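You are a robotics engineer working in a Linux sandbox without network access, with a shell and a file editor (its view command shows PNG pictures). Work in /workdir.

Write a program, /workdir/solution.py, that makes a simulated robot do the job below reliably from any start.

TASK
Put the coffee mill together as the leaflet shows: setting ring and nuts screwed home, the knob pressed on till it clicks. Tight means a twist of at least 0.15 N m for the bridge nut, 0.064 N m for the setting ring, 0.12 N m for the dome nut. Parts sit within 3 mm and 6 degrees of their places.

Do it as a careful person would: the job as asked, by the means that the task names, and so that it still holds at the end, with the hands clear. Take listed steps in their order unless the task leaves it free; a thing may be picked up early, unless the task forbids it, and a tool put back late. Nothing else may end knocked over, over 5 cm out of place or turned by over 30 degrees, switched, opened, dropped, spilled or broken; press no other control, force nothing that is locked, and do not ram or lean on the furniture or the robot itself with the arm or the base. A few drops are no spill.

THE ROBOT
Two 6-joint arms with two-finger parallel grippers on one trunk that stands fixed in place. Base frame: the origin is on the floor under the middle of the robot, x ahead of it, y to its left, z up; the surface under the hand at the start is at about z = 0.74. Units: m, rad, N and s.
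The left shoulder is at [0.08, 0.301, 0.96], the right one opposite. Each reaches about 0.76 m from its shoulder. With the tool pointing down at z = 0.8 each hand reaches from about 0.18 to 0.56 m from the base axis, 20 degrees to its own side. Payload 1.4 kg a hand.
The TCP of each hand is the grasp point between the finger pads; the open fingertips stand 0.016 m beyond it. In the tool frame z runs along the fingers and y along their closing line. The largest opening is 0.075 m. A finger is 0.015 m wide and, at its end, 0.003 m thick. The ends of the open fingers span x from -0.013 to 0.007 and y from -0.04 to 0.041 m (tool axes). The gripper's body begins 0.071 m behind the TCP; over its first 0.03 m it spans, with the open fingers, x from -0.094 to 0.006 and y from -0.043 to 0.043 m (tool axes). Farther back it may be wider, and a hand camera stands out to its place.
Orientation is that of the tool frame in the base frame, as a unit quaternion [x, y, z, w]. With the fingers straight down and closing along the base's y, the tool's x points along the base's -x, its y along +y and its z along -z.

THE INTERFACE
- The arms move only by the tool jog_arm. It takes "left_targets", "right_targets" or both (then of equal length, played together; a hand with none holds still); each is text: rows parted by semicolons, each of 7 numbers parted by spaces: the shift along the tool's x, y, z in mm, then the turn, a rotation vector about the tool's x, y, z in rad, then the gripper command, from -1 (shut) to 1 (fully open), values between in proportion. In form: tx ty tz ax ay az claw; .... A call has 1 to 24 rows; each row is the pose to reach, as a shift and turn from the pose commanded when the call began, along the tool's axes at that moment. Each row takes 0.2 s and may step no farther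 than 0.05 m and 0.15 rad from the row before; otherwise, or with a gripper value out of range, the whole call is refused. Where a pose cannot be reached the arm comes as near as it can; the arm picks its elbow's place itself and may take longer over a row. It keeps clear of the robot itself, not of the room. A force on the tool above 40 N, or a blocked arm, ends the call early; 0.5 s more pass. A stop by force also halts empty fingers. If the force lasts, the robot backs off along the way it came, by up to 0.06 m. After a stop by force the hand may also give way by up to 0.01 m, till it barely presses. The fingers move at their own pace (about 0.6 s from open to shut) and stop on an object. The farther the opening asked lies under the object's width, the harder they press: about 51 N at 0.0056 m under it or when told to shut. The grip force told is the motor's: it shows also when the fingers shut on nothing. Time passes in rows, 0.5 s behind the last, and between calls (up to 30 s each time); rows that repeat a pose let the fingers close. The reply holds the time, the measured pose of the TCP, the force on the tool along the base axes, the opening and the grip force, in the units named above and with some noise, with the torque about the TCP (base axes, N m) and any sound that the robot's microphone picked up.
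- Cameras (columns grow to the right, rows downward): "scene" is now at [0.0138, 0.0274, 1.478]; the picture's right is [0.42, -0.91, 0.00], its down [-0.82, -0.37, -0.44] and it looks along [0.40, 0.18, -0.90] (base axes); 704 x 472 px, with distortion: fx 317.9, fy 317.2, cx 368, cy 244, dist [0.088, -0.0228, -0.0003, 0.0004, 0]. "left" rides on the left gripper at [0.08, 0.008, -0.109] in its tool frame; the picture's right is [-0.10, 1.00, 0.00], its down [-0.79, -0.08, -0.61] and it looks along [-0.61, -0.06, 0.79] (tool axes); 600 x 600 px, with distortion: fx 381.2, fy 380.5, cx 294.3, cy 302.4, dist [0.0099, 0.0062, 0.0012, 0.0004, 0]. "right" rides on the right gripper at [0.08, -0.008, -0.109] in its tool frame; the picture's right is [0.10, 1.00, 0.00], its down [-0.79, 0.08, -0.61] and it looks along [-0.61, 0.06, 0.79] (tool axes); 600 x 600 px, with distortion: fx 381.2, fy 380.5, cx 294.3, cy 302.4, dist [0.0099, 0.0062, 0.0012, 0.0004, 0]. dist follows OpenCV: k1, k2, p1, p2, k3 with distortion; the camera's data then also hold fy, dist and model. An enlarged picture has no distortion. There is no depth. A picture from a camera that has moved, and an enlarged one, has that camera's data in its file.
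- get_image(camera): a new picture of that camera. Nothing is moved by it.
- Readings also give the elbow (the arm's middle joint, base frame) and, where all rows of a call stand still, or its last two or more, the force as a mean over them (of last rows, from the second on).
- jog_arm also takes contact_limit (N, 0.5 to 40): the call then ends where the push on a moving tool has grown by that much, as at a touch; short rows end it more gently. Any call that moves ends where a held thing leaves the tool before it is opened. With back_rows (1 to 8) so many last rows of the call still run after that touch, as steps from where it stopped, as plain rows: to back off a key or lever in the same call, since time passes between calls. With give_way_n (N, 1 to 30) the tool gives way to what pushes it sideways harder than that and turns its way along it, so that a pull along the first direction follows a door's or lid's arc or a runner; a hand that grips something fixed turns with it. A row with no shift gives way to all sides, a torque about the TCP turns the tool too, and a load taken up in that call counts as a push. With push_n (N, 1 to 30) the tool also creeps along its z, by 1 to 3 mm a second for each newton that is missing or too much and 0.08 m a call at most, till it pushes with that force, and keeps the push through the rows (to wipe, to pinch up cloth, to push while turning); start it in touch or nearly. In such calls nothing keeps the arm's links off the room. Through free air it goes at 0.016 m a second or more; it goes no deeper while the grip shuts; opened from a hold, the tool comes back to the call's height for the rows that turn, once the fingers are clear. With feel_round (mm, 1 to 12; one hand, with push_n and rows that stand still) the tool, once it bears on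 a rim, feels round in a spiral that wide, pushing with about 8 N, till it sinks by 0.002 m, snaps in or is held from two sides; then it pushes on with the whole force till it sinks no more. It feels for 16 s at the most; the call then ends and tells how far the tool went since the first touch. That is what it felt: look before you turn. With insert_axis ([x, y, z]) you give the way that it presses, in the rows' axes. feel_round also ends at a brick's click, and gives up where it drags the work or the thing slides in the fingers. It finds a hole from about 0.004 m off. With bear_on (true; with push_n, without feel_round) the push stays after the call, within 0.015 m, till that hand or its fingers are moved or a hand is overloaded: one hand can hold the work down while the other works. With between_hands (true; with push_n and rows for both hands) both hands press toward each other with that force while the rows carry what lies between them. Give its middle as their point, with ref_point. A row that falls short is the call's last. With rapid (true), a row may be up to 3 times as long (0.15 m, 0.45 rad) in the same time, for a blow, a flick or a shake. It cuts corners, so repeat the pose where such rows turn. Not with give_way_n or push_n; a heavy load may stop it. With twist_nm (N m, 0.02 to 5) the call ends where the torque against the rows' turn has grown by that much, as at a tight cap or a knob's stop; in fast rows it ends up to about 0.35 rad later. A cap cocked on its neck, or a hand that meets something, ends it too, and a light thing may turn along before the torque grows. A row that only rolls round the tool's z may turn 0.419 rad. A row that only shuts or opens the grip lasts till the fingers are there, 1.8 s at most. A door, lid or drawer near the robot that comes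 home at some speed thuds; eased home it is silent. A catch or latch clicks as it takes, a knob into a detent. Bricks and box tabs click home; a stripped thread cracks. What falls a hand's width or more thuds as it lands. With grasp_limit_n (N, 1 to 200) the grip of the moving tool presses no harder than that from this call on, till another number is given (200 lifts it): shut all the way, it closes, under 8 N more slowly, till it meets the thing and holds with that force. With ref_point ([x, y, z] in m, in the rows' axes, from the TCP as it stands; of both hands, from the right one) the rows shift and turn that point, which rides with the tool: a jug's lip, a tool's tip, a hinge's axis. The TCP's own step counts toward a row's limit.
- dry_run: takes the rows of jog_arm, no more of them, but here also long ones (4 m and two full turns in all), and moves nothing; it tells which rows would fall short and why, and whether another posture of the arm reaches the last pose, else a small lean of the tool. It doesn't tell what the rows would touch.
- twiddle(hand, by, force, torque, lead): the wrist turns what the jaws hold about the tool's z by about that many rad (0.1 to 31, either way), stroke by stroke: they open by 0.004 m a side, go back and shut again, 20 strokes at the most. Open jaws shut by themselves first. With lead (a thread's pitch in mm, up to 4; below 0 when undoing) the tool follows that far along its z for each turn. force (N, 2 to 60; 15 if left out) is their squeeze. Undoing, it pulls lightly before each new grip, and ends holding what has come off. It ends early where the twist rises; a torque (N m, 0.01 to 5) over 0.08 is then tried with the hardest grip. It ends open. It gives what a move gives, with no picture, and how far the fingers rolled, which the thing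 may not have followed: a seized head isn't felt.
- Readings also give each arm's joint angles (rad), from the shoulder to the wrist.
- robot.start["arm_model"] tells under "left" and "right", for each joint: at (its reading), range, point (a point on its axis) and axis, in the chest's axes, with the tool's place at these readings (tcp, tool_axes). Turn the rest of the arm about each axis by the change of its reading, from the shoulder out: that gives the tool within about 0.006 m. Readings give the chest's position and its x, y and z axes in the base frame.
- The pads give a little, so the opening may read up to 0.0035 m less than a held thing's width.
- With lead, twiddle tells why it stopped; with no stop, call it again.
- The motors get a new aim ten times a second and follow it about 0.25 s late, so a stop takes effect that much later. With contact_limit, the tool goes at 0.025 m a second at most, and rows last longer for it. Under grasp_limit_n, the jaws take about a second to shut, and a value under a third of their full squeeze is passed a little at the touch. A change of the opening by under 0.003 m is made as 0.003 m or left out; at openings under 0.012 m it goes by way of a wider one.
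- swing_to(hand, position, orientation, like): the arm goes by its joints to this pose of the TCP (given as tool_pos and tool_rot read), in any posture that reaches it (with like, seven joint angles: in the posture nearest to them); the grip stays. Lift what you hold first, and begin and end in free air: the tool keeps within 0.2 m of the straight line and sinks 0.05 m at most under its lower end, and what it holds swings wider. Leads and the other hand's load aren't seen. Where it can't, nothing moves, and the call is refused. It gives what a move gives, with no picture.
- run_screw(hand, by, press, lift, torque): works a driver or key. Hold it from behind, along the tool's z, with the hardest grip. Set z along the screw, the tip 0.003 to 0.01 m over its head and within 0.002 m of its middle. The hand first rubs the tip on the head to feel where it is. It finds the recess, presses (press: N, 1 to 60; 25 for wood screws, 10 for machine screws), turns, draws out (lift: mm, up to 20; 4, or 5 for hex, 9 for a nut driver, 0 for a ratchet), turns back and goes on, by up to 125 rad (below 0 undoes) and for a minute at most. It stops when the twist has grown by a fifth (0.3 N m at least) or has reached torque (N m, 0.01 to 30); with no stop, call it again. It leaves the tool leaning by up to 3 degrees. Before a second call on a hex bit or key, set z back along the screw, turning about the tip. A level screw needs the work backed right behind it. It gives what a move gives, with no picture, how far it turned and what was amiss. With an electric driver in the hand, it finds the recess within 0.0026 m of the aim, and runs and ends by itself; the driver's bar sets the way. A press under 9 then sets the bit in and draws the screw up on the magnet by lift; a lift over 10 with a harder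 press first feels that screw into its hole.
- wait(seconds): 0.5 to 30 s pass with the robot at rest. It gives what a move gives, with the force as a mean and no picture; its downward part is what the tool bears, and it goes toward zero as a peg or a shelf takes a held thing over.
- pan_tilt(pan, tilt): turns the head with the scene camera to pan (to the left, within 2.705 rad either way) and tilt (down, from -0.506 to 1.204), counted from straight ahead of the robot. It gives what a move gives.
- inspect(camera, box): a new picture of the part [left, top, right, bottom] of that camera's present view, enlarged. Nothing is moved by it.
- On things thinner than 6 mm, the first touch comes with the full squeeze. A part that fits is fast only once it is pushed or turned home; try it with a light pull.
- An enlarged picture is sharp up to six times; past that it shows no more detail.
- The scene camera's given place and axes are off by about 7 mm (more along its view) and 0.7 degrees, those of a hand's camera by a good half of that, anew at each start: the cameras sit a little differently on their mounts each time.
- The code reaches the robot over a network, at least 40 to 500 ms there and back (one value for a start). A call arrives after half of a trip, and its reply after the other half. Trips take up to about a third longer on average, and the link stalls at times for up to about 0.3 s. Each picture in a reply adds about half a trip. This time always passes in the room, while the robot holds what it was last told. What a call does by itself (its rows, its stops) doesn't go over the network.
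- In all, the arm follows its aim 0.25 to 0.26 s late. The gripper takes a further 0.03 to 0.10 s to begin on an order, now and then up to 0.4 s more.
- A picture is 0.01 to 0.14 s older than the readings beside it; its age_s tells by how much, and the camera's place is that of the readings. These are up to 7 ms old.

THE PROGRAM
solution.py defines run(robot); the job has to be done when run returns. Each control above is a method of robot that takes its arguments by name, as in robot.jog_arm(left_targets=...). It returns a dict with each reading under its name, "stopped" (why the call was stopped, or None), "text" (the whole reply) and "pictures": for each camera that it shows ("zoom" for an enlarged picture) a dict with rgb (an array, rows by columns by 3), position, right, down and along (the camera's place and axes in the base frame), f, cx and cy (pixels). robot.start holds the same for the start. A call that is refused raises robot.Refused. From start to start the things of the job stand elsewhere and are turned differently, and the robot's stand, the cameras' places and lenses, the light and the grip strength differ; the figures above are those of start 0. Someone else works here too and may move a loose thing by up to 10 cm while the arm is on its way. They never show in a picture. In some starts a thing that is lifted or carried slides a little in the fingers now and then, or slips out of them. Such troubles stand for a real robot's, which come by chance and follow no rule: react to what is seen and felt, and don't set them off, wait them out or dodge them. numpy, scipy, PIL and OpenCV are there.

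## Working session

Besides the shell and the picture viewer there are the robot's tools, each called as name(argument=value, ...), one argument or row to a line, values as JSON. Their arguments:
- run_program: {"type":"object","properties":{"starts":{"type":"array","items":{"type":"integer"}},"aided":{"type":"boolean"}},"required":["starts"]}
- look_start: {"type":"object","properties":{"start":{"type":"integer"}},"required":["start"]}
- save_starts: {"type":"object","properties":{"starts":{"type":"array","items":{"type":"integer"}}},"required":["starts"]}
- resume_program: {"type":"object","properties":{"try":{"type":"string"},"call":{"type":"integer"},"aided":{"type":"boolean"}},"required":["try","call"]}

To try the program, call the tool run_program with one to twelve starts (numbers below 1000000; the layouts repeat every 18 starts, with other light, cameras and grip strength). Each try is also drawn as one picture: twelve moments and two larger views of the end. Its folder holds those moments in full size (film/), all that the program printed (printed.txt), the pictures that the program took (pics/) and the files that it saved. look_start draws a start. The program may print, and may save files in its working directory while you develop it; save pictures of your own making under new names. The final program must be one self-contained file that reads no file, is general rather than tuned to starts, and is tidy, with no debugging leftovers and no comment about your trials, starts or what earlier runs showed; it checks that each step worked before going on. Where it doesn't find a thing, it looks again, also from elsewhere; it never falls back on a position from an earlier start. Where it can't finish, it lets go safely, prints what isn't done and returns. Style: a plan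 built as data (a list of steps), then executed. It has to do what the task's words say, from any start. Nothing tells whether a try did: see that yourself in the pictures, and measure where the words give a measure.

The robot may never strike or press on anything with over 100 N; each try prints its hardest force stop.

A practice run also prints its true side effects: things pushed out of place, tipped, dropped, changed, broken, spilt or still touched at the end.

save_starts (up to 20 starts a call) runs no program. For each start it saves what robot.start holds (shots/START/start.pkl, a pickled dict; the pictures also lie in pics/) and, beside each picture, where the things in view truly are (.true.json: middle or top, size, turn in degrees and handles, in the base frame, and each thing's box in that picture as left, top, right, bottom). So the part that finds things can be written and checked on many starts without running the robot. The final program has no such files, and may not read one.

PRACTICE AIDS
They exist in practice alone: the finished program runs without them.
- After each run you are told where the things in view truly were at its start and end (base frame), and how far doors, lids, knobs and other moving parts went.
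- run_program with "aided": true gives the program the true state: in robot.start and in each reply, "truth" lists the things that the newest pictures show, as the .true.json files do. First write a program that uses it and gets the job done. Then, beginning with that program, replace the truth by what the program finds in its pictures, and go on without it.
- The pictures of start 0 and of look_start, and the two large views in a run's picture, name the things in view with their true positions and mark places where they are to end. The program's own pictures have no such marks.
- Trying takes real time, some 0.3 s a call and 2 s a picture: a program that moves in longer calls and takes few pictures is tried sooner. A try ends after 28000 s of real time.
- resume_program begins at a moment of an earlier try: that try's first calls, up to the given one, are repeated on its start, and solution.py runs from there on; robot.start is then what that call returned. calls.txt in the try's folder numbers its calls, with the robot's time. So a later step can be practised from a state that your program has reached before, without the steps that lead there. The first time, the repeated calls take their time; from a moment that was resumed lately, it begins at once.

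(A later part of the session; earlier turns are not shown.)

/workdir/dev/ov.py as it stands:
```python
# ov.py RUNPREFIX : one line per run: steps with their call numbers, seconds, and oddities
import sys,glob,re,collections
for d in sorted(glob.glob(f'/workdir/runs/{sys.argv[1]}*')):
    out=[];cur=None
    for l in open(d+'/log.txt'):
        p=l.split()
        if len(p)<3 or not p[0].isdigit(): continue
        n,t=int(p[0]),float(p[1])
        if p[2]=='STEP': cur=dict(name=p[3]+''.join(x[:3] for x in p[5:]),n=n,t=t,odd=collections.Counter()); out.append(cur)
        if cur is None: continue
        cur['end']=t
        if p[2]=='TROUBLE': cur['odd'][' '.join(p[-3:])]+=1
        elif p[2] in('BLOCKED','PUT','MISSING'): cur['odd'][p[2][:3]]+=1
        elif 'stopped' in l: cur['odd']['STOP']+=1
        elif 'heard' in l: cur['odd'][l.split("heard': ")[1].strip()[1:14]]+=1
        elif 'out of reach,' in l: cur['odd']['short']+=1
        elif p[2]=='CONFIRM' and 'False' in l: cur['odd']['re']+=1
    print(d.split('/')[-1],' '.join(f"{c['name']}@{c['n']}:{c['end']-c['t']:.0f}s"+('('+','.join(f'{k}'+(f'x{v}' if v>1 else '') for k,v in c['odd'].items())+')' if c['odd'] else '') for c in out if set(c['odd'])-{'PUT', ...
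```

```bash
cd /workdir && cat src/78_finder.py src/62_world.py src/60_arm.py src/42_hand.py
```

```text
# ---------------------------------------------------------------- looking for things

class Lost(Trouble):
    """A body is not where it was thought to be."""

    def __init__(self, body, how):
        super().__init__(f'the {body.name} {how}')
        self.body = body


def table_grid(step):
    return np.array([(*spot, TABLE) for spot in itertools.product(*map(np.arange, *WORKPLACE + step / 2, (step, step)))])


class Finder:
    """Looks for things with the head, and with the hands where the head does not see them."""

    def __init__(self, rig, eyes):
        self.rig, self.eyes, self.world = rig, eyes, rig.world

    def missing(self):
        """The things that are not known, in the order in which they are best looked for."""
        return sorted((body for body in self.world.bodies.values() if not body.known), key=lambda body: -body.shape.radius)

    def search(self, view):
        """Learn from all that is known in a view, forget what should show in it and does not, and look for the rest."""
        fits, blinds = self.eyes.take_in(view), self.eyes.blinds(view)
        for body in self.world.known(*fits):
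            if not body.parent and body.kind not in FACING and self.eyes.share_shown(view, body, blinds) > 0.8:
                body.known = False
        search = Search(self.eyes, view)
        for body in self.missing():
            if body.kind not in FACING or body.kind in BOARDS and view.camera == 'scene':
                search.find(body)

    def survey(self):
        """Look over the whole table with the head."""
        rig, eyes, leaflet = self.rig, self.eyes, self.world['leaflet']
        for arm in self.world.arms.values():
            if not arm.load:
                rig.park(arm)
        rig.call('pan_tilt', pan=0.15, tilt=1.05)
        whole = eyes.picture('scene')
        if not (leaflet.known and eyes.measure(whole, leaflet, eyes.blinds(whole))):
            leaflet.known = False
            Search(eyes, whole).find(leaflet)
        self.search(eyes.mosaic(table_grid(0.02)))

    def view_of(self, arm, point, distance, azimuths=ALL_ROUND, slants=(0.1, 0.4, 0.65, 0.9)):
        """Move a hand so that its camera looks at a point from one of these sides. Returns its picture, or None."""
        world = self.world
        solids = [(body.shape, body.T) for body in world.known() if norm(apply(body.T, body.shape.centre) - point) > 0.03]
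        cameras = [shift(*point) @ turn(z=azimuth) @ turn(y=slant) @ shift(z=distance) @ DOWN @ turn(z=roll - np.pi / 2)
                   for azimuth in azimuths for slant in slants for roll in (-0.4, 0, 0.4)]
        cameras = [T for T in cameras if not hidden(apply(inv(T), [point]), [(s, inv(T) @ at) for s, at in solids])[0]]
        if not cameras:
            return None
        grip = types.SimpleNamespace(tool=inv(arm.mount), opening=WIDEST, back=-0.02, cost=0.0)
        holds = Holds(world, arm, Station(cameras, 0 * UP), [grip], world.obstacles(arm, arms=False))
        if (at := holds.best()) is None:
            return None
        self.rig.park(world.other(arm))
        self.rig.travel(arm, arm.solve(holds.tools[at]), WIDEST)
        return self.eyes.picture(arm.hand)

    def seek(self, body):
        """Find a body: from the head, then with a hand wherever the head's view is blocked, then all over."""
        world, eyes = self.world, self.eyes
        if not body.known:
            self.survey()
        if body.known:
            return
        head, spots = inv(eyes.whole['scene'].told), table_grid(0.015)
        solids = [(other.shape, head @ other.T) for other in world.known() if other.kind not in FACING]
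        wanted = 0.05 + hidden(apply(head, spots), solids) * (world.elbow_room(spots) > 0.012)
        near = cKDTree(spots).query_ball_point(spots, 0.13)
        for _ in range(9):
            k = np.argmax([wanted[each].sum() for each in near])
            spot = np.average(spots[near[k]], 0, wanted[near[k]] ** 2)
            wanted[near[k]] *= 0.1
            arm = min(world.arms.values(), key=lambda arm: norm(foot(arm.hand) - spot) + bool(arm.load))
            if not world.other(arm).load and (view := self.view_of(arm, spot + UP * 0.015, 0.25)):
                self.search(view)
            if body.known:
                return
        raise Trouble(f'the {body.name} is nowhere to be seen')

    def confirm(self, arm, body):
        """Look closely at a body with a hand that is over it. Tells whether it lies about as was thought."""
        eyes, before = self.eyes, body.T
        wide = eyes.picture(arm.hand)
        seen = body in eyes.take_in(wide)
        view = eyes.picture(arm.hand, apply(body.T, body.shape.corners), 200)
        fit = eyes.take_in(view).get(body)
        if body.shape.turned and not body.parent and (seen or fit):
            search = Search(eyes, view, by_colour=False)
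            find = search.best(body, [view.project(apply(body.T, body.shape.centre))])
            if find.merit > max(fit.quality + 0.04 if fit else 0, 0.5):
                search.adopt(body, find)
        elif not (seen or fit):
            body.known = False
            Search(eyes, wide).find(body)
        if not body.known:
            raise Lost(body, 'is not where it was')
        moved = gap(*(T @ shift(*body.shape.centre) for T in (stood(body.T, before, body.shape.turned), body.T)))
        return norm(moved[:3]) < 0.007 and abs(moved[2]) < 0.004 and norm(moved[3:]) < 0.1

    def face_case(self):
        """From above the case looks the same when turned half round. See from the sides where its opening is."""
        eyes, case, votes = self.eyes, self.world['case'], []
        for hand, askew in zip(['right', 'left'] * 3, (0.2, 0.2, 0.5, 0.5, 0.75, 0.75)):
            sides = yaw_of(case.T) + np.add.outer((-np.pi / 2, np.pi / 2), (-askew, askew)).ravel()
            view = self.view_of(self.world.arms[hand], apply(case.T, (0, 0, 0.04)), 0.26, sides, (0.65, 0.8, 0.95, 1.1))
            if view and case not in eyes.take_in(view):
                raise Lost(case, 'is not where it was')
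            if view:
                view = eyes.picture(hand, apply(case.T, case.shape.corners))
                eyes.take_in(view)
                votes.append(preference(view, case.shape, [inv(view.T) @ case.T @ turn(z=half) for half in (0, np.pi)],
                                        eyes.in_the_way(view, case, eyes.blinds(view))))
            if len(votes) > 1 and abs(sum(votes)) > 0.3:
                return case.respin(np.pi * (sum(votes) < 0))
        raise Trouble('the case does not show its opening')
# ---------------------------------------------------------------- the things on the table

class Body:
    """A thing whose pose is kept within its parent: the room (None), the arm that holds it, or the case."""

    def __init__(self, name, kind, belief):
        self.name, self.kind, self.belief = name, kind, belief
        self.shape = SHAPES[kind]
        self.cloud = self.shape.cloud()
        if kind in BOARDS:
            self.cloud = self.cloud[self.cloud[:, 2] > BOARD]
        self.parent, self.known = None, False

    def frame(self):
        return self.belief.follow(self.parent.frame() if self.parent else self.belief.fixed(pose()), self.name)

    @property
    def T(self):
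        return self.frame().T

    @property
    def local(self):
        return self.belief.values[self.name]

    def put(self, T, doubt, parent=None):
        self.belief.put(self.name, T, doubt)
        self.parent, self.known = parent, True

    def hand_to(self, parent):
        frame = self.frame()
        self.belief.replace(self.name, frame.seen_from(parent.frame()) if parent else frame)
        self.parent = parent

    def respin(self, by):
        """Count the turn of a round body from elsewhere."""
        self.belief.values[self.name] = self.local @ turn(z=by)

    def sink(self, by):
        self.belief.values[self.name] = shift(z=-by) @ self.local

    def unsettle(self, shifts, turns, about=None):
        """It may have moved by about this much (m, rad) along its parent's axes, turning about a point of its own."""
        point = self.local[:3, :3] @ (self.shape.centre if about is None else about)
        self.belief.blur(self.name, about_point(point, shifts, turns))

    def level_at(self, height, deviation=0.2 * MM):
        """It is known to stand upright at this height within its parent."""
        frame = self.belief.follow(self.belief.fixed(pose()), self.name)
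        self.belief.observe(frame.J[2:5], np.r_[height - frame.T[2, 3], rotvec(swing(frame.T[:3, 2], UP))[:2]],
                            (deviation, 0.004, 0.004))


class World:
    """The arms, the things and the room between them."""

    def __init__(self, start):
        self.belief = Belief()
        self.arms = {hand: Arm(hand, start, self.belief) for hand in SIDES}
        self.bodies = {name: Body(name, name.rstrip(' 12'), self.belief) for name in NAMES}
        self.belief.put('scene camera', pose(), spread(5 * MM, 5 * MM, 9 * MM, [0.01] * 3))

    def __getitem__(self, name):
        return self.bodies[name]

    def other(self, arm):
        return next(other for other in self.arms.values() if other is not arm)

    def known(self, *apart):
        return [body for body in self.bodies.values() if body.known and getattr(body.parent, 'known', True) and body not in apart]

    def floor(self, points, margin=0.002):
        """Height of the table or board under the points; a board counts from margin outside its edges."""
        height = np.full(points.shape[:-1], TABLE)
        for board in (self[name] for name in BOARDS if self[name].known):
            within = np.abs(apply(inv(board.local), points)[..., :2]) < board.shape.high[:2] + margin
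            height[within.all(-1)] = TABLE + BOARD
        return height

    def inland(self, points):
        """How far points are within the outline of both boards, where the table is sure to be."""
        corners = np.vstack([apply(self[name].T, self[name].shape.corners)[:, :2] for name in BOARDS])
        sides = ConvexHull(corners).equations
        return -(points[..., :2] @ sides[:, :2].T + sides[:, 2]).max(-1)

    def elbow_room(self, points, *apart):
        """How far points are from the nearest thing, seen from above."""
        things = np.vstack([apply(body.T, body.cloud) for body in self.known(*apart)])
        return cKDTree(things[:, :2]).query(points[..., :2])[0]

    def keep_above_floor(self, body):
        """A body that seems sunk into the table or a board lies that much higher."""
        points = apply(body.T, body.shape.corners)
        sunk = (self.floor(points, -0.003) - points[:, 2]).max()
        if sunk > 0.0015 and body.kind not in FACING:
            self.belief.observe(body.frame().J[2:3], np.array([sunk]), [0.0015])
            body.unsettle(1.5 * MM, 0)

    def obstacles(self, arm, *apart, arms=True):
        """Points on all that an arm must keep clear of, other than the table and the boards' tops."""
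        clouds = [apply(body.T, body.cloud) for body in self.known(arm.load, *apart)]
        clouds += [other.skin() for other in self.arms.values() if arms and other is not arm]
        edges = [np.linspace((PLATE.high[0], -0.45, z), (PLATE.high[0], 0.45, z), 60) for z in (0.81, 0.85, 0.893)]
        return np.vstack(clouds + edges)

    def headroom(self, tools, opening):
        """How far the fingers and the housings are above the table, for one tool pose or many."""
        rooms = []
        for corners in hand_corners(opening):
            points = corners @ np.swapaxes(tools[..., :3, :3], -1, -2) + tools[..., None, :3, 3]
            room = np.minimum(points[..., 2] - self.floor(points), box_distance(points, PLATE.low, PLATE.high) - 0.005)
            rooms.append(room.min(-1))
        return rooms

    def clearance(self, hand, T, opening, obstacles, floor=True):
        """The least gap around the fingers, and around the rest of the arm, with the tool at T."""
        fingers, rest = self.headroom(T, opening)
        fingers = fingers if floor else 1.0
        near = apply(inv(T), obstacles[((obstacles - apply(T, (0, 0, -0.09))) ** 2).sum(1) < 0.19 ** 2])
        fingers = finger_distance(near[near[:, 2] > -0.1], opening).min(initial=fingers)
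        near = near[near[:, 2] < -0.03]
        rest = min(box_distance(near, *box).min(initial=rest) for box in HOUSINGS)
        joints = skeleton(hand, inverse(hand, T))[1]
        for (radius, _), a, b in zip(LINKS[1:], joints[2:], joints[3:]):
            tall = obstacles[obstacles[:, 2] > min(a[2], b[2]) - 0.08] - a
            along = np.clip(tall @ (b - a) / norm(b - a) ** 2, 0, 1)
            rest = min(np.linalg.norm(tall - np.outer(along, b - a), axis=1).min(initial=1), b[2] - TABLE - BOARD,
                       rest + radius) - radius
        return fingers, rest

    def load_clearance(self, shape, T, obstacles):
        corners = apply(T, shape.corners)
        near = obstacles[((obstacles - apply(T, shape.centre)) ** 2).sum(1) < (shape.radius + 0.05) ** 2]
        return box_distance(apply(inv(T), near), shape.low, shape.high).min(initial=(corners[:, 2] - self.floor(corners)).min())
# ---------------------------------------------------------------- an arm as it really stands

# How far a joint's command must run ahead of it before it moves (rad), how hard it then pulls (N m / rad),
# and how far it moves the tool (m / rad).
STICKING = np.array([3.8, 13.0, 7.5, 4.5, 6.3, 6.8]) * 1e-3
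STIFFNESS = np.array([80.0, 80.0, 80.0, 10.0, 10.0, 10.0])
LEVERS = np.array([0.4, 0.4, 0.35, 0.25, 0.17, 0.08])
DRIFT = spread([0.7 * MM] * 3, [0.003] * 3)


class Arm:
    """The readings of one arm, and its true pose as learnt from pictures.

    The joints are off by a constant, by their give under weight and by their play; what is left over drifts."""

    def __init__(self, hand, start, belief):
        self.hand, self.belief = hand, belief
        self.q = joint_angles(hand, start['arm_model'][hand]['at'])
        self.aim = forward(hand, self.q)
        self.lead = np.zeros(6)
        self.opening = self.asked = WIDEST
        self.load = self.grip = None
        self.mount = inv(self.aim) @ camera_pose(start['pictures'][hand])
        belief.put(hand + ' foot', shift(*foot(hand)), spread([3 * MM] * 3, [0.01] * 3))
        belief.put(hand + ' joints', np.r_[np.zeros(6), 1, 0.5, 4, 4, np.full(3, 3), np.full(6, -1.2)] * 1e-3,
                   spread([0.015] * 3, [0.035] * 3, 0.003, 0.003, 0.01, 0.01, [0.005] * 3, [0.0015] * 6))
        belief.put(hand + ' tool', pose(), spread([1.5 * MM] * 3, [0.008] * 3))
        belief.put(hand + ' drift', np.zeros(6), DRIFT)
        belief.put(hand + ' camera', self.mount, spread([3.5 * MM] * 3, [0.006] * 3))

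    def read(self, T):
        """Take note of a reading of the tool's pose."""
        q = inverse(self.hand, T)
        moved = norm((q - self.q) * LEVERS)
        if moved > 0.4 * MM:
            keep = np.exp(-moved / 0.12 - 0.1)
            self.belief.blur(self.hand + ' drift', DRIFT * (1 - keep ** 2), keep)
        self.q, self.lead = q, inverse(self.hand, self.aim) - q - self.sag(q)

    def sag(self, q):
        """How much farther the joints must be told to go to bear the load."""
        if not self.load:
            return np.zeros(6)
        mass, middle = MASSES.get(self.load.kind, (0.02, (0, 0, 0)))
        lever = forward(self.hand, q)[:3, :3] @ apply(self.load.local, np.array(middle) * MM)
        return jacobian(self.hand, q).T @ np.r_[UP, np.cross(lever, UP)] * mass * 9.81 / STIFFNESS

    def frame(self, q=None):
        """Where the tool truly is at these readings."""
        hand, belief = self.hand, self.belief
        q = self.q if q is None else q
        weight = weight_torques(hand, q)
        errors = np.c_[np.eye(6), np.diag(weight)[:, 1:5], np.diag(np.tanh(weight / 0.15))[:, 3:],
                       np.diag(np.clip(self.lead / STICKING * 1.3, -1, 1))]
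        q = q + errors @ belief.values[hand + ' joints']
        base = belief.follow(belief.fixed(pose()), hand + ' foot')
        frame = base @ (shift(*-foot(hand)) @ forward(hand, q))
        frame.J[:, belief.slots[hand + ' joints']] += jacobian(hand, q) @ errors
        frame = belief.follow(frame, hand + ' tool')
        frame.J[:, belief.slots[hand + ' drift']] += np.eye(6)
        return Frame(nudged(frame.T, belief.values[hand + ' drift']), frame.J)

    @property
    def T(self):
        return self.frame().T

    def camera(self):
        return self.belief.follow(self.frame(), self.hand + ' camera')

    def solve(self, T):
        """The readings at which the tool truly is at T."""
        q = inverse(self.hand, T)
        for _ in range(3):
            q = inverse(self.hand, nudged(forward(self.hand, q), gap(self.frame(q).T, T)))
        return q

    def nearest(self, T):
        """Readings within the joints' ranges at which the tool is at T's place, leaning if it must."""
        q = self.solve(T)
        if leeway(q) < 0.01:
            q = self.solve(pose(self.frame(np.clip(q, *(LIMITS + (0.02, -0.02)).T)).T[:3, :3], T[:3, 3]))
        return np.clip(q, *LIMITS.T)

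    def solids(self, q=None, opening=None):
        """The hand and the links as they stand, or as they would at other readings."""
        q = self.q if q is None else q
        T, (_, points, _) = self.frame(q).T, skeleton(self.hand, q)
        links = [(shape, pose(swing(UP, unit(b - a)), a)) for (_, shape), a, b in zip(LINKS, points[1:], points[2:])]
        return [(fingers_shape(opening or self.opening), T), (PALM, T), (SHELL, T), *links]

    def skin(self, q=None, opening=None):
        return np.vstack([apply(T, np.vstack([shape.skin[0], shape.corners])) for shape, T in self.solids(q, opening)])
# ---------------------------------------------------------------- the hand and what it takes up (tool axes)

TIP = 0.016
WIDEST = 0.075
# Sections of a finger in mm: z, far edge, near edge, inner bevel, thickness at the near and far edge, bevel's start.
FINGER = np.array([(-71, -94, 7.2, 5, 25, 25, -17), (-60, -94, 7.2, 5, 25, 25, -17), (-52, -73, 7.8, 4.7, 21.4, 23.2, -17),
                   (-41, -50, 7.2, 2.6, 18.5, 19.5, -14), (-28, -36.8, 7.2, 2.2, 13, 13.7, -8.3),
                   (-11, -25.6, 6.8, 1.2, 6.3, 6.3, 0.3), (0, -19, 6.5, 0.5, 4.8, 4.5, 5.9),
                   (14.8, -6.3, 6.4, 0.7, 2.2, 2.2, 6), (16, -3.5, 4.8, 0.1, 1.3, 1.8, 3.5)], float)
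# Boxes (low and high corner): palm, wrist motors, the camera's strut, the camera.
HOUSINGS = np.array([[(-95, -50, -101), (7, 50, -71)], [(-76, -32, -200), (-12, 32, -101)],
                     [(-20, -15, -130), (80, 15, -104)], [(70, -24, -135), (103, 24, -101)]]) * MM
PLATE = Shape([('black', block(-100, 150, -450, 450, 810, 893))])
PALM = Shape([('black', block(-95, 8, -58, 58, -101, -68))])
SHELL = Shape([('black', block(*(box / MM).T.ravel())) for box in HOUSINGS])
LINKS = [(radius, Shape([('black', lathe([(0, -40), (radius / MM, -40), (radius / MM, length / MM + 40),
                                          (0, length / MM + 40)], 8))]))
         for radius, length in ((0.05, UPPER_ARM), (0.045, norm(FOREARM)), (0.042, WRIST))]


def fingers_shape(opening):
    sections = [np.array([(far, 0), (start, 0), (near, bevel), (near, thick), (far, thick_far)]) + (0, opening / 2 / MM)
                for _, far, near, bevel, thick, thick_far, start in FINGER]
    return Shape([('black', capped(*(level((s * (1, side))[::side], z) for s, z in zip(sections, FINGER[:, 0]))))
                  for side in (-1, 1)])


def box_distance(points, low, high):
    return np.linalg.norm(np.maximum(np.maximum(low - points, points - high), 0), axis=-1)


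def finger_distance(points, opening):
    """About how far points (tool axes) are from the fingers."""
    x, y, z = points.T
    far, thick = (np.interp(z, FINGER[:, 0] * MM, FINGER[:, k] * MM) for k in (1, 5))
    across = np.abs(y) - opening / 2
    outside = [np.maximum(z - TIP, -0.071 - z), np.maximum((far - x) * 0.72, x - 0.007),
               np.maximum(-across, (across - thick) * 0.95)]
    return np.linalg.norm(np.maximum(outside, 0), axis=0) + np.minimum(np.max(outside, 0), 0)


def hand_corners(opening):
    """Points on the fingers' edges, and the corners of the housings."""
    z = np.array([16, 14.8, 8, 0, -11, -28, -44, -60])
    far, near, thick = (np.interp(z, FINGER[:, 0], FINGER[:, k]) for k in (1, 2, 5))
    fingers = [np.c_[x, side * (opening / 2 / MM + y), z] * MM for x in (far, near) for y in (0 * z, thick) for side in (-1, 1)]
    boxes = [(x, y, z) for box in HOUSINGS for x in box[:, 0] for y in box[:, 1] for z in box[:, 2]]
    return np.vstack(fingers), np.array(boxes)
```

```bash
cd /workdir && cat src/72_search.py src/70_eyes.py
```

```text
# ---------------------------------------------------------------- finding things in a picture

# The materials' colours (see hues) less that of the table, and how much they vary.
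COLOURS = {'table': ((0, 0, 0), (0.035, 0.04, 0.25)), 'pine': ((-0.11, -0.02, 0.1), (0.03, 0.04, 0.25)),
           'paper': ((-0.21, -0.31, 0.25), (0.05, 0.06, 0.25)), 'black': ((-0.2, -0.33, -0.75), (0.06, 0.08, 0.35)),
           'brass': ((0.12, 0.7, -0.4), (0.13, 0.27, 0.5)), 'copper': ((0.32, 0.27, -0.3), (0.1, 0.15, 0.4)),
           'oak': ((0.08, 0.08, -0.55), (0.05, 0.07, 0.33)), 'red': ((0.67, -0.26, -0.64), (0.14, 0.08, 0.35)),
           'steel': ((-0.13, -0.2, -0.1), (0.1, 0.15, 0.5)), 'walnut': ((0.14, -0.02, -0.95), (0.1, 0.15, 0.45))}
# The part of the room in which things are looked for: least and greatest x and y.
WORKPLACE = np.array([(0.13, -0.55), (0.74, 0.8)])


def first(item):
    return item[0]


def hues(rgb):
    """The logarithms of red over green, of green over blue, and of green."""
    return cv2.transform(np.log(rgb.astype(np.float32) + 6), np.array([(1.0, -1, 0), (0, 1, -1), (0, 1, 0)]))


def density(colours, material):
    mean, deviations = np.float32(COLOURS[material])
    return np.exp(-0.5 * (((colours - mean) / deviations) ** 2).sum(-1)) / deviations.prod()


class Palette:
    """A small copy of a view: how much each pixel looks like each material, and which pixels are not yet explained."""

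    def __init__(self, world, view, blinds):
        self.world, self.view = world, view
        zoom = view.f * max(-view.T[2, 2], 0.5) / (view.T[2, 3] - TABLE)
        self.scale = min(1.0, 500 / zoom)
        self.zoom = zoom * self.scale
        small = cv2.resize(view.rgb, None, fx=self.scale, fy=self.scale, interpolation=cv2.INTER_AREA)
        self.free = cv2.erode(np.uint8(small.any(-1)), np.ones((3, 3)))
        self.cover(blinds + [(body.shape, body.T) for body in world.known() if body.kind not in BOARDS])
        colours = hues(small)
        colours -= self.cast(colours) if self.free.any() else 0
        densities = {material: density(colours, material) for material in COLOURS}
        wood = densities['table'] + densities['pine']
        self.likeness = {material: d / (wood + d * (material != 'pine') + 3) for material, d in densities.items()}
        top = cv2.morphologyEx(np.uint8(wood > 150), cv2.MORPH_OPEN, np.ones((9, 9)))
        if top.any():
            cv2.fillConvexPoly(top, cv2.convexHull(cv2.findNonZero(top)), 1)
            self.free &= cv2.dilate(top, np.ones((13, 13)))
        xx, xy, yy = gradients(np.log(np.float32(small) + 25))
        self.edginess = np.dstack([xx, xy, yy]) * ((xx + yy) / ((xx + yy) ** 2 + 0.13 ** 4))[..., None]

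    def cover(self, solids):
        """Nothing else is to be found where these solids show."""
        for shape, T in solids:
            tris = apply(inv(self.view.T) @ T, shape.tris)
            for tri in np.clip(self.view.pixels(tris[tris[..., 2].min(1) > 0.005]) * self.scale, -5000, 5000):
                cv2.fillConvexPoly(self.free, np.int32(np.rint(tri)), 0)

    def cast(self, colours):
        """The table's colour in this light."""
        rows, columns = (each[::7] for each in np.nonzero(self.free))
        ground = self.view.on_level(np.c_[columns, rows] / self.scale, TABLE)
        outward = (np.abs(ground[:, :2] - WORKPLACE.mean(0)) / np.ptp(WORKPLACE, axis=0)).max(1)
        middle = np.argsort(outward)[:max((outward < 0.5).sum() // 2, 50)]
        seen = colours[rows[middle], columns[middle]]
        pine = 0.02 + 0.96 * (self.world.floor(ground[middle]) > TABLE) if all(self.world[b].known for b in BOARDS) else 0.5
        return max((np.median(seen, 0) + (redder, 0, 0) for redder in np.arange(-0.04, 0.14, 0.01)), key=lambda cast:
                   np.log(pine * density(seen - cast, 'pine') + (1 - pine) * density(seen - cast, 'table') + 30).sum())

    def likely_pixels(self, body):
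        """Where a body's colours gather and, unless it is large, edges run all ways."""
        shape = body.shape

        def gathered(values):
            return cv2.GaussianBlur(np.float32(values), (0, 0), np.sqrt(shape.area.sum()) * self.zoom / 6.5)

        score = gathered(self.free * np.max([self.likeness[material] for material in set(shape.paint)], 0))
        if body.kind not in FACING:
            xx, xy, yy = gathered(self.edginess * cv2.erode(self.free, np.ones((5, 5)))[..., None]).transpose(2, 0, 1)
            score = (score + 0.05) * (xx + yy - np.hypot(xx - yy, 2 * xy))
        peaks = [at for at in summits(score, 4 if shape.radius > 0.07 else 8) if score[at] > score.max() / 20]
        if body.kind in BOARDS:
            peaks = sorted(peaks[:2], key=lambda at: at[1], reverse=body.kind == 'right board')[:1]
        return (np.reshape(peaks, (-1, 2))[:, ::-1] + 0.5) / self.scale - 0.5

    def tint(self, shape, T):
        """How well the picture's colours go with a shape at T, from 0 to 1."""
        points, which = apply(T, shape.skin[0]), shape.skin[1]
        facing = np.maximum((unit(self.view.T[:3, 3] - points) * (shape.normals[which] @ T[:3, :3].T)).sum(1), 0)
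        pixels = self.view.project(points)
        columns, rows = np.clip((pixels + 0.5) * self.scale, 0, np.array(self.free.shape[::-1]) - 1).astype(int).T
        like = sum(self.likeness[material][rows, columns] * (shape.paint[which] == material) for material in set(shape.paint))
        shown = facing * self.view.within(pixels) * self.free[rows, columns]
        return float(like @ shown / max(shown.sum(), 0.6 * facing.sum()))


@dataclasses.dataclass
class Rest:
    """A way in which a shape may lie; by how much its height and tilt may differ from that, and how unusual it is."""
    shape: Shape
    middle: np.ndarray
    turn: np.ndarray
    rise: float
    tilt: float
    odd: float

    @property
    def T(self):
        return shift(*self.middle) @ self.turn @ shift(*-self.shape.centre)

    def doubt(self, aside):
        return about_point(apply(self.turn, self.shape.centre), (aside, aside, self.rise), (self.tilt, self.tilt, 0.2))


Find = collections.namedtuple('Find', 'merit fit rest')


class Search:
    """Finds things in a view. Colour suggests where to look; the outline tells what lies there, and how."""

    def __init__(self, eyes, view, by_colour=True):
        self.eyes, self.world, self.view, self.blinds = eyes, eyes.world, view, eyes.blinds(view)
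        self.palette = Palette(self.world, view, self.blinds) if by_colour else None

    def tint(self, shape, T):
        return self.palette.tint(shape, T) if self.palette else 1.0

    def rests(self, body, pixel):
        """The ways in which a body may lie with its middle at a pixel."""
        world, view, shape = self.world, self.view, body.shape
        spot = view.on_level(pixel, TABLE + BOARD / 2 + min(shape.centre[2], 0.02))
        ring = level(circle(shape.radius + 0.004, 16), 0) * (shape.radius < 0.1)
        floors = world.floor(spot + ring)
        downhill = (floors.max() - floors) @ ring
        fixtures = [apply(world[name].T, world[name].cloud) for name in BOARDS if world[name].known and body.kind in ON_RESTS]
        spot = view.on_level(pixel, TABLE + BOARD + REST + shape.centre[2])
        raised = any(np.linalg.norm((points - spot)[:, :2], axis=1).min() < 0.6 * shape.radius for points in fixtures)
        for T, leaning, odd in postures(body.kind, downhill):
            height = -apply(T, shape.corners - shape.centre)[:, 2].min()
            floor = TABLE if leaning else world.floor(view.on_level([pixel], TABLE + BOARD + height))[0] + REST * raised
            tilt = 0.12 if norm(downhill) or abs(T[2, 2]) < 0.9 else 0.04 if body.kind in ON_RESTS else 0.01
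            yield Rest(shape, view.on_level(pixel, floor + height), T, 0.005 if norm(downhill) else 0.0007, tilt, odd)

    def guesses(self, body, pixel, reach):
        """Each rest near a pixel, slid to where its outline lies best on the picture's edges, with a score."""
        view, shape, found = self.view, body.shape, []
        rests = list(self.rests(body, pixel))
        size = shape.radius * view.f / max(apply(inv(view.T), rests[0].middle)[2], 0.05)
        scale = min(1.0, (36 if shape.radius > 0.05 else 22) / size)
        edges = EdgeMap(view, pixel - 2 * size, pixel + 2 * size, scale)
        span = int(reach * size * scale) + 1
        for rest in rests:
            trace = Trace(view, shape, inv(view.T) @ rest.T, (), 60)
            if len(trace.points) > 15:
                score = edges.slide(trace.pixels, trace.normals, (span, span))
                at = np.unravel_index(score.argmax(), score.shape)
                rest.middle = view.on_level(pixel + (np.array(at[::-1]) - span) / scale, rest.middle[2])
                found.append((score[at] + 0.3 * min(self.tint(shape, rest.T), 0.6) - rest.odd, rest, 1.6 / scale))
        return sorted(found, key=first, reverse=True)

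    def best(self, body, pixels):
        """The best find of a body near any of the pixels."""
        view, shape, belief, camera = self.view, body.shape, self.world.belief, self.eyes.camera(self.view)
        others, axes = self.eyes.in_the_way(view, body, self.blinds), twice(view.T[:3, :3].T)

        def fitted(rest, start, width):
            frame = belief.fixed(rest.T).seen_from(camera)
            fit = Fit(view, shape, start, frame.T, axes @ rest.doubt(0.02) @ axes.T + belief.doubt(frame), others, width)
            colour = min(1.0, 0.25 + 5 * shape.radius + 1.6 * self.tint(shape, view.T @ fit.T))
            return Find((fit.merit() - rest.odd) * colour, fit, rest)

        rough = sorted((guess for pixel in pixels for guess in self.guesses(body, pixel, 0.8)[:1]), key=first, reverse=True)
        finds = [fitted(rest, inv(view.T) @ rest.T, width) for score, near, _ in rough[:3] if score > rough[0][0] - 0.15
                 for _, rest, width in self.guesses(body, view.project(near.middle), 0.25)[:6]]
        best = max(finds, key=first, default=Find(0.0, None, None))
        if best.merit > 0.2:
            starts, width = likely_starts(view, best.fit.trace, axes @ best.rest.doubt(0.1 * shape.radius) @ axes.T / 6)
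            best = max([best] + [fitted(best.rest, start, width) for start in starts], key=first)
        return best

    def find(self, body):
        """Look for a body all over the view, and learn its pose if it is there."""
        find = self.best(body, self.palette.likely_pixels(body))
        if find.merit > (0.36 if body.shape.radius > 0.04 else 0.45):
            self.adopt(body, find)
            self.palette.cover([] if body.kind in BOARDS else [(body.shape, body.T)])

    def adopt(self, body, find):
        before = self.world.belief.values.get(body.name, pose())
        body.put(find.rest.T, find.rest.doubt(0.02))
        self.world.belief.learn(body.frame().seen_from(self.eyes.camera(self.view)).J, find.fit.information, find.fit.pull)
        self.world.keep_above_floor(body)
        if body.kind == 'case' and body.local[:3, 0] @ before[:3, 0] < 0:
            body.respin(np.pi)
        self.view.T = self.eyes.camera(self.view).T
# ---------------------------------------------------------------- looking

class Eyes:
    """Takes pictures and lets the belief learn from them."""

    def __init__(self, rig):
        self.rig, self.world, self.belief = rig, rig.world, rig.world.belief
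        self.whole = {camera: View(picture) for camera, picture in rig.robot.start['pictures'].items()}

    def camera(self, view):
        if view.camera == 'scene':
            return self.belief.follow(self.belief.fixed(view.told), 'scene camera')
        return self.world.arms[view.camera].camera()

    def picture(self, camera, points=None, least=150):
        """A new picture, enlarged around the points if any are given."""
        whole, robot = self.whole[camera], self.rig.robot
        whole.camera = camera
        if points is None:
            view = View(robot.get_image(camera=camera)['pictures'][camera])
        else:
            whole.T = self.camera(whole).T
            pixels = np.clip(whole.project(points), 0, whole.size)
            aspect = whole.size / whole.size[0]
            half = min(max((np.ptp(pixels, axis=0) / aspect).max() * 0.55 + 12, least / 2), whole.size[0] / 2) * aspect
            middle = np.clip((pixels.min(0) + pixels.max(0)) / 2, half, whole.size - half)
            view = View(robot.inspect(camera=camera, box=np.r_[middle - half, middle + half].astype(int).tolist())
                        ['pictures']['zoom'])
        view.camera, whole.told = camera, view.told
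        if camera != 'scene':
            arm = self.world.arms[camera]
            arm.read(view.told @ inv(arm.mount))
        view.T = self.camera(view).T
        return view

    def mosaic(self, points, f=1600.0):
        """One sharp picture from the head of all that lies around the points, put together from enlarged ones."""
        whole = self.whole['scene']
        whole.T = self.camera(whole).T
        pixels, size = np.clip(whole.project(points), 1, whole.size - 1), whole.size * whole.f / f
        low = np.minimum(pixels.min(0), whole.size - size)
        high = np.maximum(pixels.max(0) - size, low)
        corners = itertools.product(*map(np.linspace, low, high, np.ceil((high - low) / size / 0.9).astype(int) + 1))
        boxes = [np.r_[at, at + size].astype(int).tolist() for at in corners
                 if ((pixels >= at) & (pixels <= at + size)).all(1).any()]
        tiles = [self.rig.robot.inspect(camera='scene', box=box)['pictures']['zoom'] for box in boxes]
        view = stitched(tiles, f)
        view.camera = 'scene'
        view.T = self.camera(view).T
        return view

    def blinds(self, view):
        """The parts of the robot that may hide something in a view."""
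        solids = [(PLATE, pose())]
        for hand, arm in self.world.arms.items():
            solids += arm.solids()[:2 if hand == view.camera else None]
        return solids

    def in_the_way(self, view, body, blinds):
        back = inv(view.T)
        return [(shape, back @ T) for shape, T in blinds + [(other.shape, other.T) for other in self.world.known(body)]]

    def share_shown(self, view, body, blinds):
        """How much of a body is within a view and not hidden by anything else."""
        points = apply(inv(view.T) @ body.T, body.shape.skin[0][::4])
        return np.mean(view.within(view.pixels(points)) & ~hidden(points, self.in_the_way(view, body, blinds), 0.004))

    def fit(self, view, body, blinds):
        frame = body.frame().seen_from(self.camera(view))
        return frame, match(view, body.shape, frame.T, self.belief.doubt(frame), self.in_the_way(view, body, blinds))

    def measure(self, view, body, blinds, least=0.4):
        """Fit a body to a view and learn from it. Returns the fit if it was good."""
        frame, fit = self.fit(view, body, blinds)
        if fit is None or fit.quality < least or fit.surprise > 30:
            return None
        self.belief.learn(frame.J, fit.information, fit.pull)
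        view.T = self.camera(view).T
        return fit

    def follow_slide(self, view, body, pinch):
        """Allow for a slide in the fingers if the picture is explained clearly better by one."""
        blinds, before = self.blinds(view), self.belief.P.copy()
        merits = []
        for shifts, turns in ((0, 0), ((2.5 * MM, 0.3 * MM, 2.5 * MM), (0.02, 0.1, 0.02))):
            body.unsettle(shifts, turns, pinch)
            fit = self.fit(view, body, blinds)[1]
            merits.append(fit.merit() if fit else -1)
        if merits[1] < merits[0] + 0.06:
            self.belief.P = before

    def take_in(self, view, apart=()):
        """Learn from all known things that show in a view. Returns the good fits by body."""
        blinds, shown = self.blinds(view), []
        for body in self.world.known(self.world['leaflet'], *apart):
            pixels = view.project(apply(body.T, body.shape.skin[0]))
            pixels = pixels[view.within(pixels)]
            if len(pixels) > (8 if body.kind in BOARDS else 60):
                shown.append((body.kind in BOARDS, -np.ptp(pixels, axis=0).sum() * len(pixels), body.name))
        fits = {self.world[name]: self.measure(view, self.world[name], blinds) for _, _, name in sorted(shown)}
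        return {body: fit for body, fit in fits.items() if fit}

    def look(self, arm, *bodies):
        """Look at these bodies with a hand's camera. Returns the good fits by body."""
        points = np.vstack([apply(body.T, body.shape.corners) for body in bodies]) if bodies else None
        return self.take_in(self.picture(arm.hand, points, 200))

    def find_fingers(self, arm):
        """Learn from the fingers' outline how the hand's camera really sits."""
        tips = [(x, y, z) for x in (-0.02, 0.007) for y in (-arm.opening / 2, arm.opening / 2) for z in (-0.02, TIP)]
        view = self.picture(arm.hand, apply(arm.T, tips), 230)
        frame = arm.frame().seen_from(arm.camera())
        fit = match(view, fingers_shape(arm.opening), frame.T, self.belief.doubt(frame), [(PALM, frame.T @ shift(z=0.012))])
        if fit and fit.quality > 0.25:
            self.belief.learn(frame.J, fit.information, fit.pull)
```

```bash
cd /workdir && cat src/40_shapes.py src/45_rest.py; cat dev/main.py dev/mk.sh; ls; ls tries | tail -12
```

```text
# ---------------------------------------------------------------- what the things look like (mm)

def case_shape():
    plate, hole, seat = rounded(123.7, 123.7, 6.0, 7), circle(17.5), circle(22.4)
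    top = [level(hole, 57.8), level(plate, 57.8), level(plate, 71.8), level(seat, 71.9), level(seat, 61.9),
           level(hole, 61.9), level(hole, 57.8)]
    pillars = [('brass', lathe([(5.7, 71.8), (5.7, 108.1), (0, 108.1)], 20, (x, 0))) for x in (-51, 51)]
    studs = [('steel', lathe([(2.7, 108.1), (2.7, 127.3), (1.9, 128.4), (0, 128.4)], 16, (x, 0))) for x in (-51, 51)]
    wood = [slab(rounded(126.6, 126.6, 1.0), 2.6, 9.8), block(-54.6, -45.4, -54.6, 54.6, 9.8, 57.8),
            block(45.4, 54.6, -54.6, 54.6, 9.8, 57.8), block(-45.4, 45.4, 45.4, 54.5, 9.8, 57.8), np.array(top)]
    bar = ('black', block(-45, 45, -8.8, 8.8, 53, 57.7))
    return Shape([('walnut', piece) for piece in wood] + pillars + studs + [bar], [level(circle(4.7), 57.8)])


def drawer_shape():
    outer, inner = rounded(87.6, 94.5) - (0, 47.2), rounded(78.0, 89.7) - (0, 49.6)
    box = capped(level(outer, 0.2), level(outer, 37.5), level(inner, 37.5), level(inner, 5.0))
    knob = lathe([(4.0, 0), (4.0, 10.4), (8.9, 10.4), (8.9, 19.9), (0, 19.9)], 20) @ rot((np.pi / 2, 0, 0)).T
    return Shape([('walnut', block(-49.6, 49.6, -101.7, -94.5, 0.3, 43.5)), ('brass', knob + (0, -101.7, 24.0)),
                  ('oak', box)])


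def bridge_shape():
    a = np.linspace(-np.pi / 2, np.pi / 2, 9)
    b = np.linspace(0.75, np.pi - 0.75, 8)
    half = np.vstack([np.c_[np.cos(a), np.sin(a)] * 10.8 + (51, 0), np.c_[np.cos(b), np.sin(b)] * 15.85])
    holes = [circle(7.6), circle(3.8, 16, (-51, 0)), circle(3.8, 16, (51, 0))]
    return Shape([('black', slab(np.vstack([half, -half]), 0.5, 7.7))], [level(hole, 7.7) for hole in holes])


def crank_shape():
    return Shape([('black', lathe([(0, 0.2), (11.8, 0.2), (11.8, 9.5), (0, 9.5)])),
                  ('black', block(10, 76, -5.7, 5.7, 5.2, 8.4)),
                  ('black', lathe([(0, 5.2), (8.9, 5.2), (8.9, 9.0), (0, 9.0)], 24, (82, 0))),
                  ('steel', lathe([(2.7, 9.0), (2.7, 26.6), (0, 26.6)], 16, (82, 0)))],
                 [level(rounded(6.1, 6.1), 9.5)])


def board_shape(*fixtures):
    return Shape([('pine', piece) for piece in (slab(rounded(279.3, 299.7), 0.2, 9.6), *fixtures)])


def peg(x, y, *profile):
    return lathe([*profile, (0, profile[-1][1])], 16, (x, y))


def turned(paint, profile):
    return Shape([(paint, profile)], turned=True)


SHAPES = {
    'case': case_shape(),
    'drawer': drawer_shape(),
    'ring burr': turned('steel', lathe([(15.0, 0), (21.8, 0), (21.8, 17.4), (21.3, 17.9), (18.7, 17.9), (15.0, 0)], 36)),
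    'spindle': turned('steel', lathe([(0, 0), (4.0, 0), (4.0, 5.0), (13.5, 5.0), (13.5, 10.0), (6.7, 27.0), (3.9, 27.0),
                                      (3.9, 82.2), (3.1, 83.0), (3.1, 94.1), (2.4, 94.1), (2.4, 103.2), (0, 103.2)], 20)),
    'funnel': turned('brass', lathe([(22.6, 0.3), (26.0, 0.3), (26.0, 8.5), (41.8, 35.8), (39.7, 35.8), (22.6, 8.7),
                                     (22.6, 0.3)], 44)),
    'bridge': bridge_shape(),
    'bush': turned('copper', lathe([(4.4, 0.2), (6.9, 0.2), (6.9, 6.2), (10.9, 6.2), (10.9, 14.0), (10.3, 14.8),
                                    (4.4, 14.8), (4.4, 0.2)])),
    'bridge nut': turned('brass', tube(3.5, 9.6, 10.9, 0.6)),
    'thrust washer': turned('red', tube(4.6, 14.0, 1.9)),
    'setting ring': turned('brass', tube(4.3, 17.5, 8.9, 0.7)),
    'lock washer': turned('steel', tube(4.6, 11.9, 1.8)),
    'crank': crank_shape(),
    'dome nut': turned('steel', lathe([(0, 0), (8.6, 0), (8.6, 12.2), (4.0, 15.8), (0, 15.8)])),
    'knob': turned('walnut', lathe([(0, 0.2), (8.4, 0.2), (9.0, 6.6), (13.5, 21.0), (13.8, 23.6), (11.5, 31.2),
                                    (5.8, 33.9), (0, 34.8)])),
    'left board': board_shape(lathe([(9, 9.6), (9, 20), (4.5, 20), (4.5, 9.6)], 16, (92, 8)),
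                              block(28, 36, -84, -48, 9.6, 19), block(88, 96, -84, -48, 9.6, 19)),
    'right board': board_shape(peg(-13.5, 92.5, (8, 9.6), (8, 19), (3.8, 19), (3.8, 23)),
                               peg(-92, 4.5, (8, 9.6), (8, 19), (3.8, 19), (3.8, 23)), peg(-92, 90, (3.5, 9.6), (3.5, 23)),
                               block(-18, -10, -10, 18, 9.6, 19), block(47, 55, -10, 18, 9.6, 24)),
    'leaflet': Shape([('paper', capped(*(np.array([(x, -96.5, 0), (x, 96.5, 0), (x, 50, 265)], float)
                                         for x in (-210, 210))))]),
}
NAMES = [name for kind in SHAPES for name in ((kind + ' 1', kind + ' 2') if kind == 'bridge nut' else (kind,))]
# What the heavier things weigh in the hand (kg), and where (mm).
MASSES = {'case': (0.45, (0, 0, 40)), 'drawer': (0.08, (0, -60, 15)), 'ring burr': (0.08, (0, 0, 8)), 'spindle': (0.08, (0, 0, 27)),
          'funnel': (0.08, (0, 0, 20)), 'bridge': (0.1, (0, 0, 4)), 'setting ring': (0.06, (0, 0, 4)),
          'crank': (0.05, (27, 0, 7))}
# ---------------------------------------------------------------- how things lie

# The table's height, a board's thickness, and the height of the rests on a board.
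TABLE, BOARD, REST = 0.74, 0.01, 0.009
# Turned things that can lie on their side, and by how much their axis is then off the vertical (degrees).
LYING = {'spindle': 96.8, 'bush': 90, 'bridge nut': 90, 'setting ring': 90, 'dome nut': 88, 'knob': 74, 'ring burr': 90}
UPENDED = ('ring burr', 'funnel', 'bush')
BOARDS = ('left board', 'right board')
FACING = (*BOARDS, 'leaflet')
ON_RESTS = ('bridge', 'crank', 'thrust washer', 'lock washer')


def lying(kind):
    """The pose of a thing on its side, with its middle over the origin."""
    T = turn(y=np.radians(LYING[kind]))
    T[:3, 3] = -apply(T, SHAPES[kind].centre)[0], 0, -apply(T, SHAPES[kind].corners)[:, 2].min()
    return T


def spun(T, count):
    """The pose turned about its own z in even steps."""
    return np.array([T @ turn(z=2 * np.pi * k / count) for k in range(count)])


def postures(kind, downhill):
    """The ways in which a thing may rest: its turn, whether it leans off a step, and how unusual that is."""
    shape = SHAPES[kind]
    if not shape.turned:
        return [(T, False, 0.0) for T in spun(pose(), 44) if kind not in FACING or T[0, 1] > 0.6]
    standing = [(pose(), False, 0.0)] + [(turn(x=np.pi), False, 0.04)] * (kind in UPENDED)
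    most = np.arcsin(min(BOARD / shape.high[0] * 1.2, 0.7))
    leaning = [(turn(*np.cross(UP, unit(downhill)) * tilt) @ T, True, odd + 0.03) for T, _, odd in standing
               for tilt in np.linspace(most, 0, 3, endpoint=False) if norm(downhill) and kind != 'spindle']
    sideways = [(T @ turn(y=np.radians(LYING[kind])), False, 0.03)
                for T in spun(pose(), 44 if kind == 'spindle' else 16) if kind in LYING]
    return standing + leaning + sideways
CFG={}; exec(open('/workdir/dev/cfg.py').read(),CFG)
@guarded
def run(robot):
    k=0
    if robot.start['t']>1: w,rig,eyes,k=restore(robot,CFG['ck'])
    else: w=Dev.world=World(robot.start); rig=Rig(robot,w); eyes=Eyes(rig)
    mill=Mill(Hands(rig,eyes))
    try:
        for k in range(k,min(len(PLAN),CFG.get('stop',99))):
            log('STEP',k,PLAN[k].action,PLAN[k].name); carry_out(mill,PLAN[k]); checkpoint(w,eyes,k+1)
        say('ALL DONE; troubles',getattr(Dev,'troubles',0))
    except Trouble as e: say('FAILED',k,PLAN[k].name,e)
    if 'stop' not in CFG: withdraw(mill.hands)
#!/bin/bash
# mk.sh layouts... : mock them on two cores
cd /workdir; printf '%s\n' "$@" | xargs -P2 -I{} sh -c 'python3 dev/mock.py cks/L{}.pkl 2>&1 | tail -3' | sed 's/no way to bring the [a-z 12]* to its place/NOWAY/g; s/ | drawer | ring/ | burr/; s/ | dome | drawer//'
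cks
data
dev
log.txt
pics
runs
shots
solution.py
src
start0ls: cannot access 'tries': No such file or directory
```

```bash
cd /workdir && ls runs | tail -10; python3 dev/ov.py 031 | cut -c1-700; cat dev/lg.sh; cat dev/calls.py
```

```text
030_start123
030_start124
031_start126
031_start127
031_start128
031_start129
031_start130
031_start131
031_start132
031_start133
031_start126 10brinut2@547:359s(re,STOP) 12setrin@808:369s(there; nothing moved) 15domnut@1113:34s(to its placex5)
031_start127 9brinut1@347:785s(not get tightx2,STOP) 15domnut@1315:545s(shortx12,STOP) 16kno@1734:168s(re,thud'}x2,on its seatx2,MISx2,to its placex3)
031_start128 9brinut1@385:451s(not get tight,STOP) 12setrin@846:324s(there; nothing moved) 14cra@1113:256s(between the fingersx5,MISx4)
031_start129 1cas@42:100s(STOP,of the fingers,MIS,PUT) 2dra@126:409s(BLOx5,not go onx5,PUT)
031_start130 4rinbur@150:87s(it is heldx2,PUT) 8bus@337:395s(re,PUT,STOPx7,between the fingers,MIS,BLOx4,not go onx4,it is held)
031_start131 8bus@341:25s(to its placex5)
031_start132 14cra@1092:319s(between the fingersx5,MISx4)
031_start133 9brinut1@510:363s(BLOx5,not go onx5,it is held)
#!/bin/bash
# lg.sh run from to [all] : log without the per-body lines unless all
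f=$(ls -d /workdir/runs/$1*/ | tail -1)log.txt
awk -v a=$2 -v b=$3 '($1+0>=a && $1+0<=b) || $1!~/^[0-9]+$/' $f | if [ -z "$4" ]; then grep -v '^ *[0-9]* *[0-9.]*       + \|look [lrs]'; else grep -E "$4"; fi | cut -c1-${W:-190} | sed 's/  */ /g'
# calls.py RUN a b [hand]
import sys,glob,pickle,numpy as np
np.set_printoptions(precision=2,suppress=True,linewidth=200)
C=pickle.load(open(glob.glob(f'/workdir/runs/{sys.argv[1]}*')[-1]+'/calls.pkl','rb'))
for c in C:
    if int(sys.argv[2])<=c['n']<=int(sys.argv[3]) and c['name'] in('jog_arm','swing_to'):
        a=c['args']; h=a.get('hand') or ('left' if 'left_targets' in a else 'right'); r=c.get('reply')
        if not r: print(c['n'],c['refused'][:150]); continue
        print(c['n'],r['t'],c['name'][:3],h[0],a.get(h+'_targets','').count(';')+1,(np.array(r[h+'_tool_pos'])*1e3).round(1),'F',np.array(r[h+'_force']).round(0),'w',r[h+'_width'],r[h+'_grasp_force'],(r['stopped'] or '')[:70],r.get('heard',''))
```

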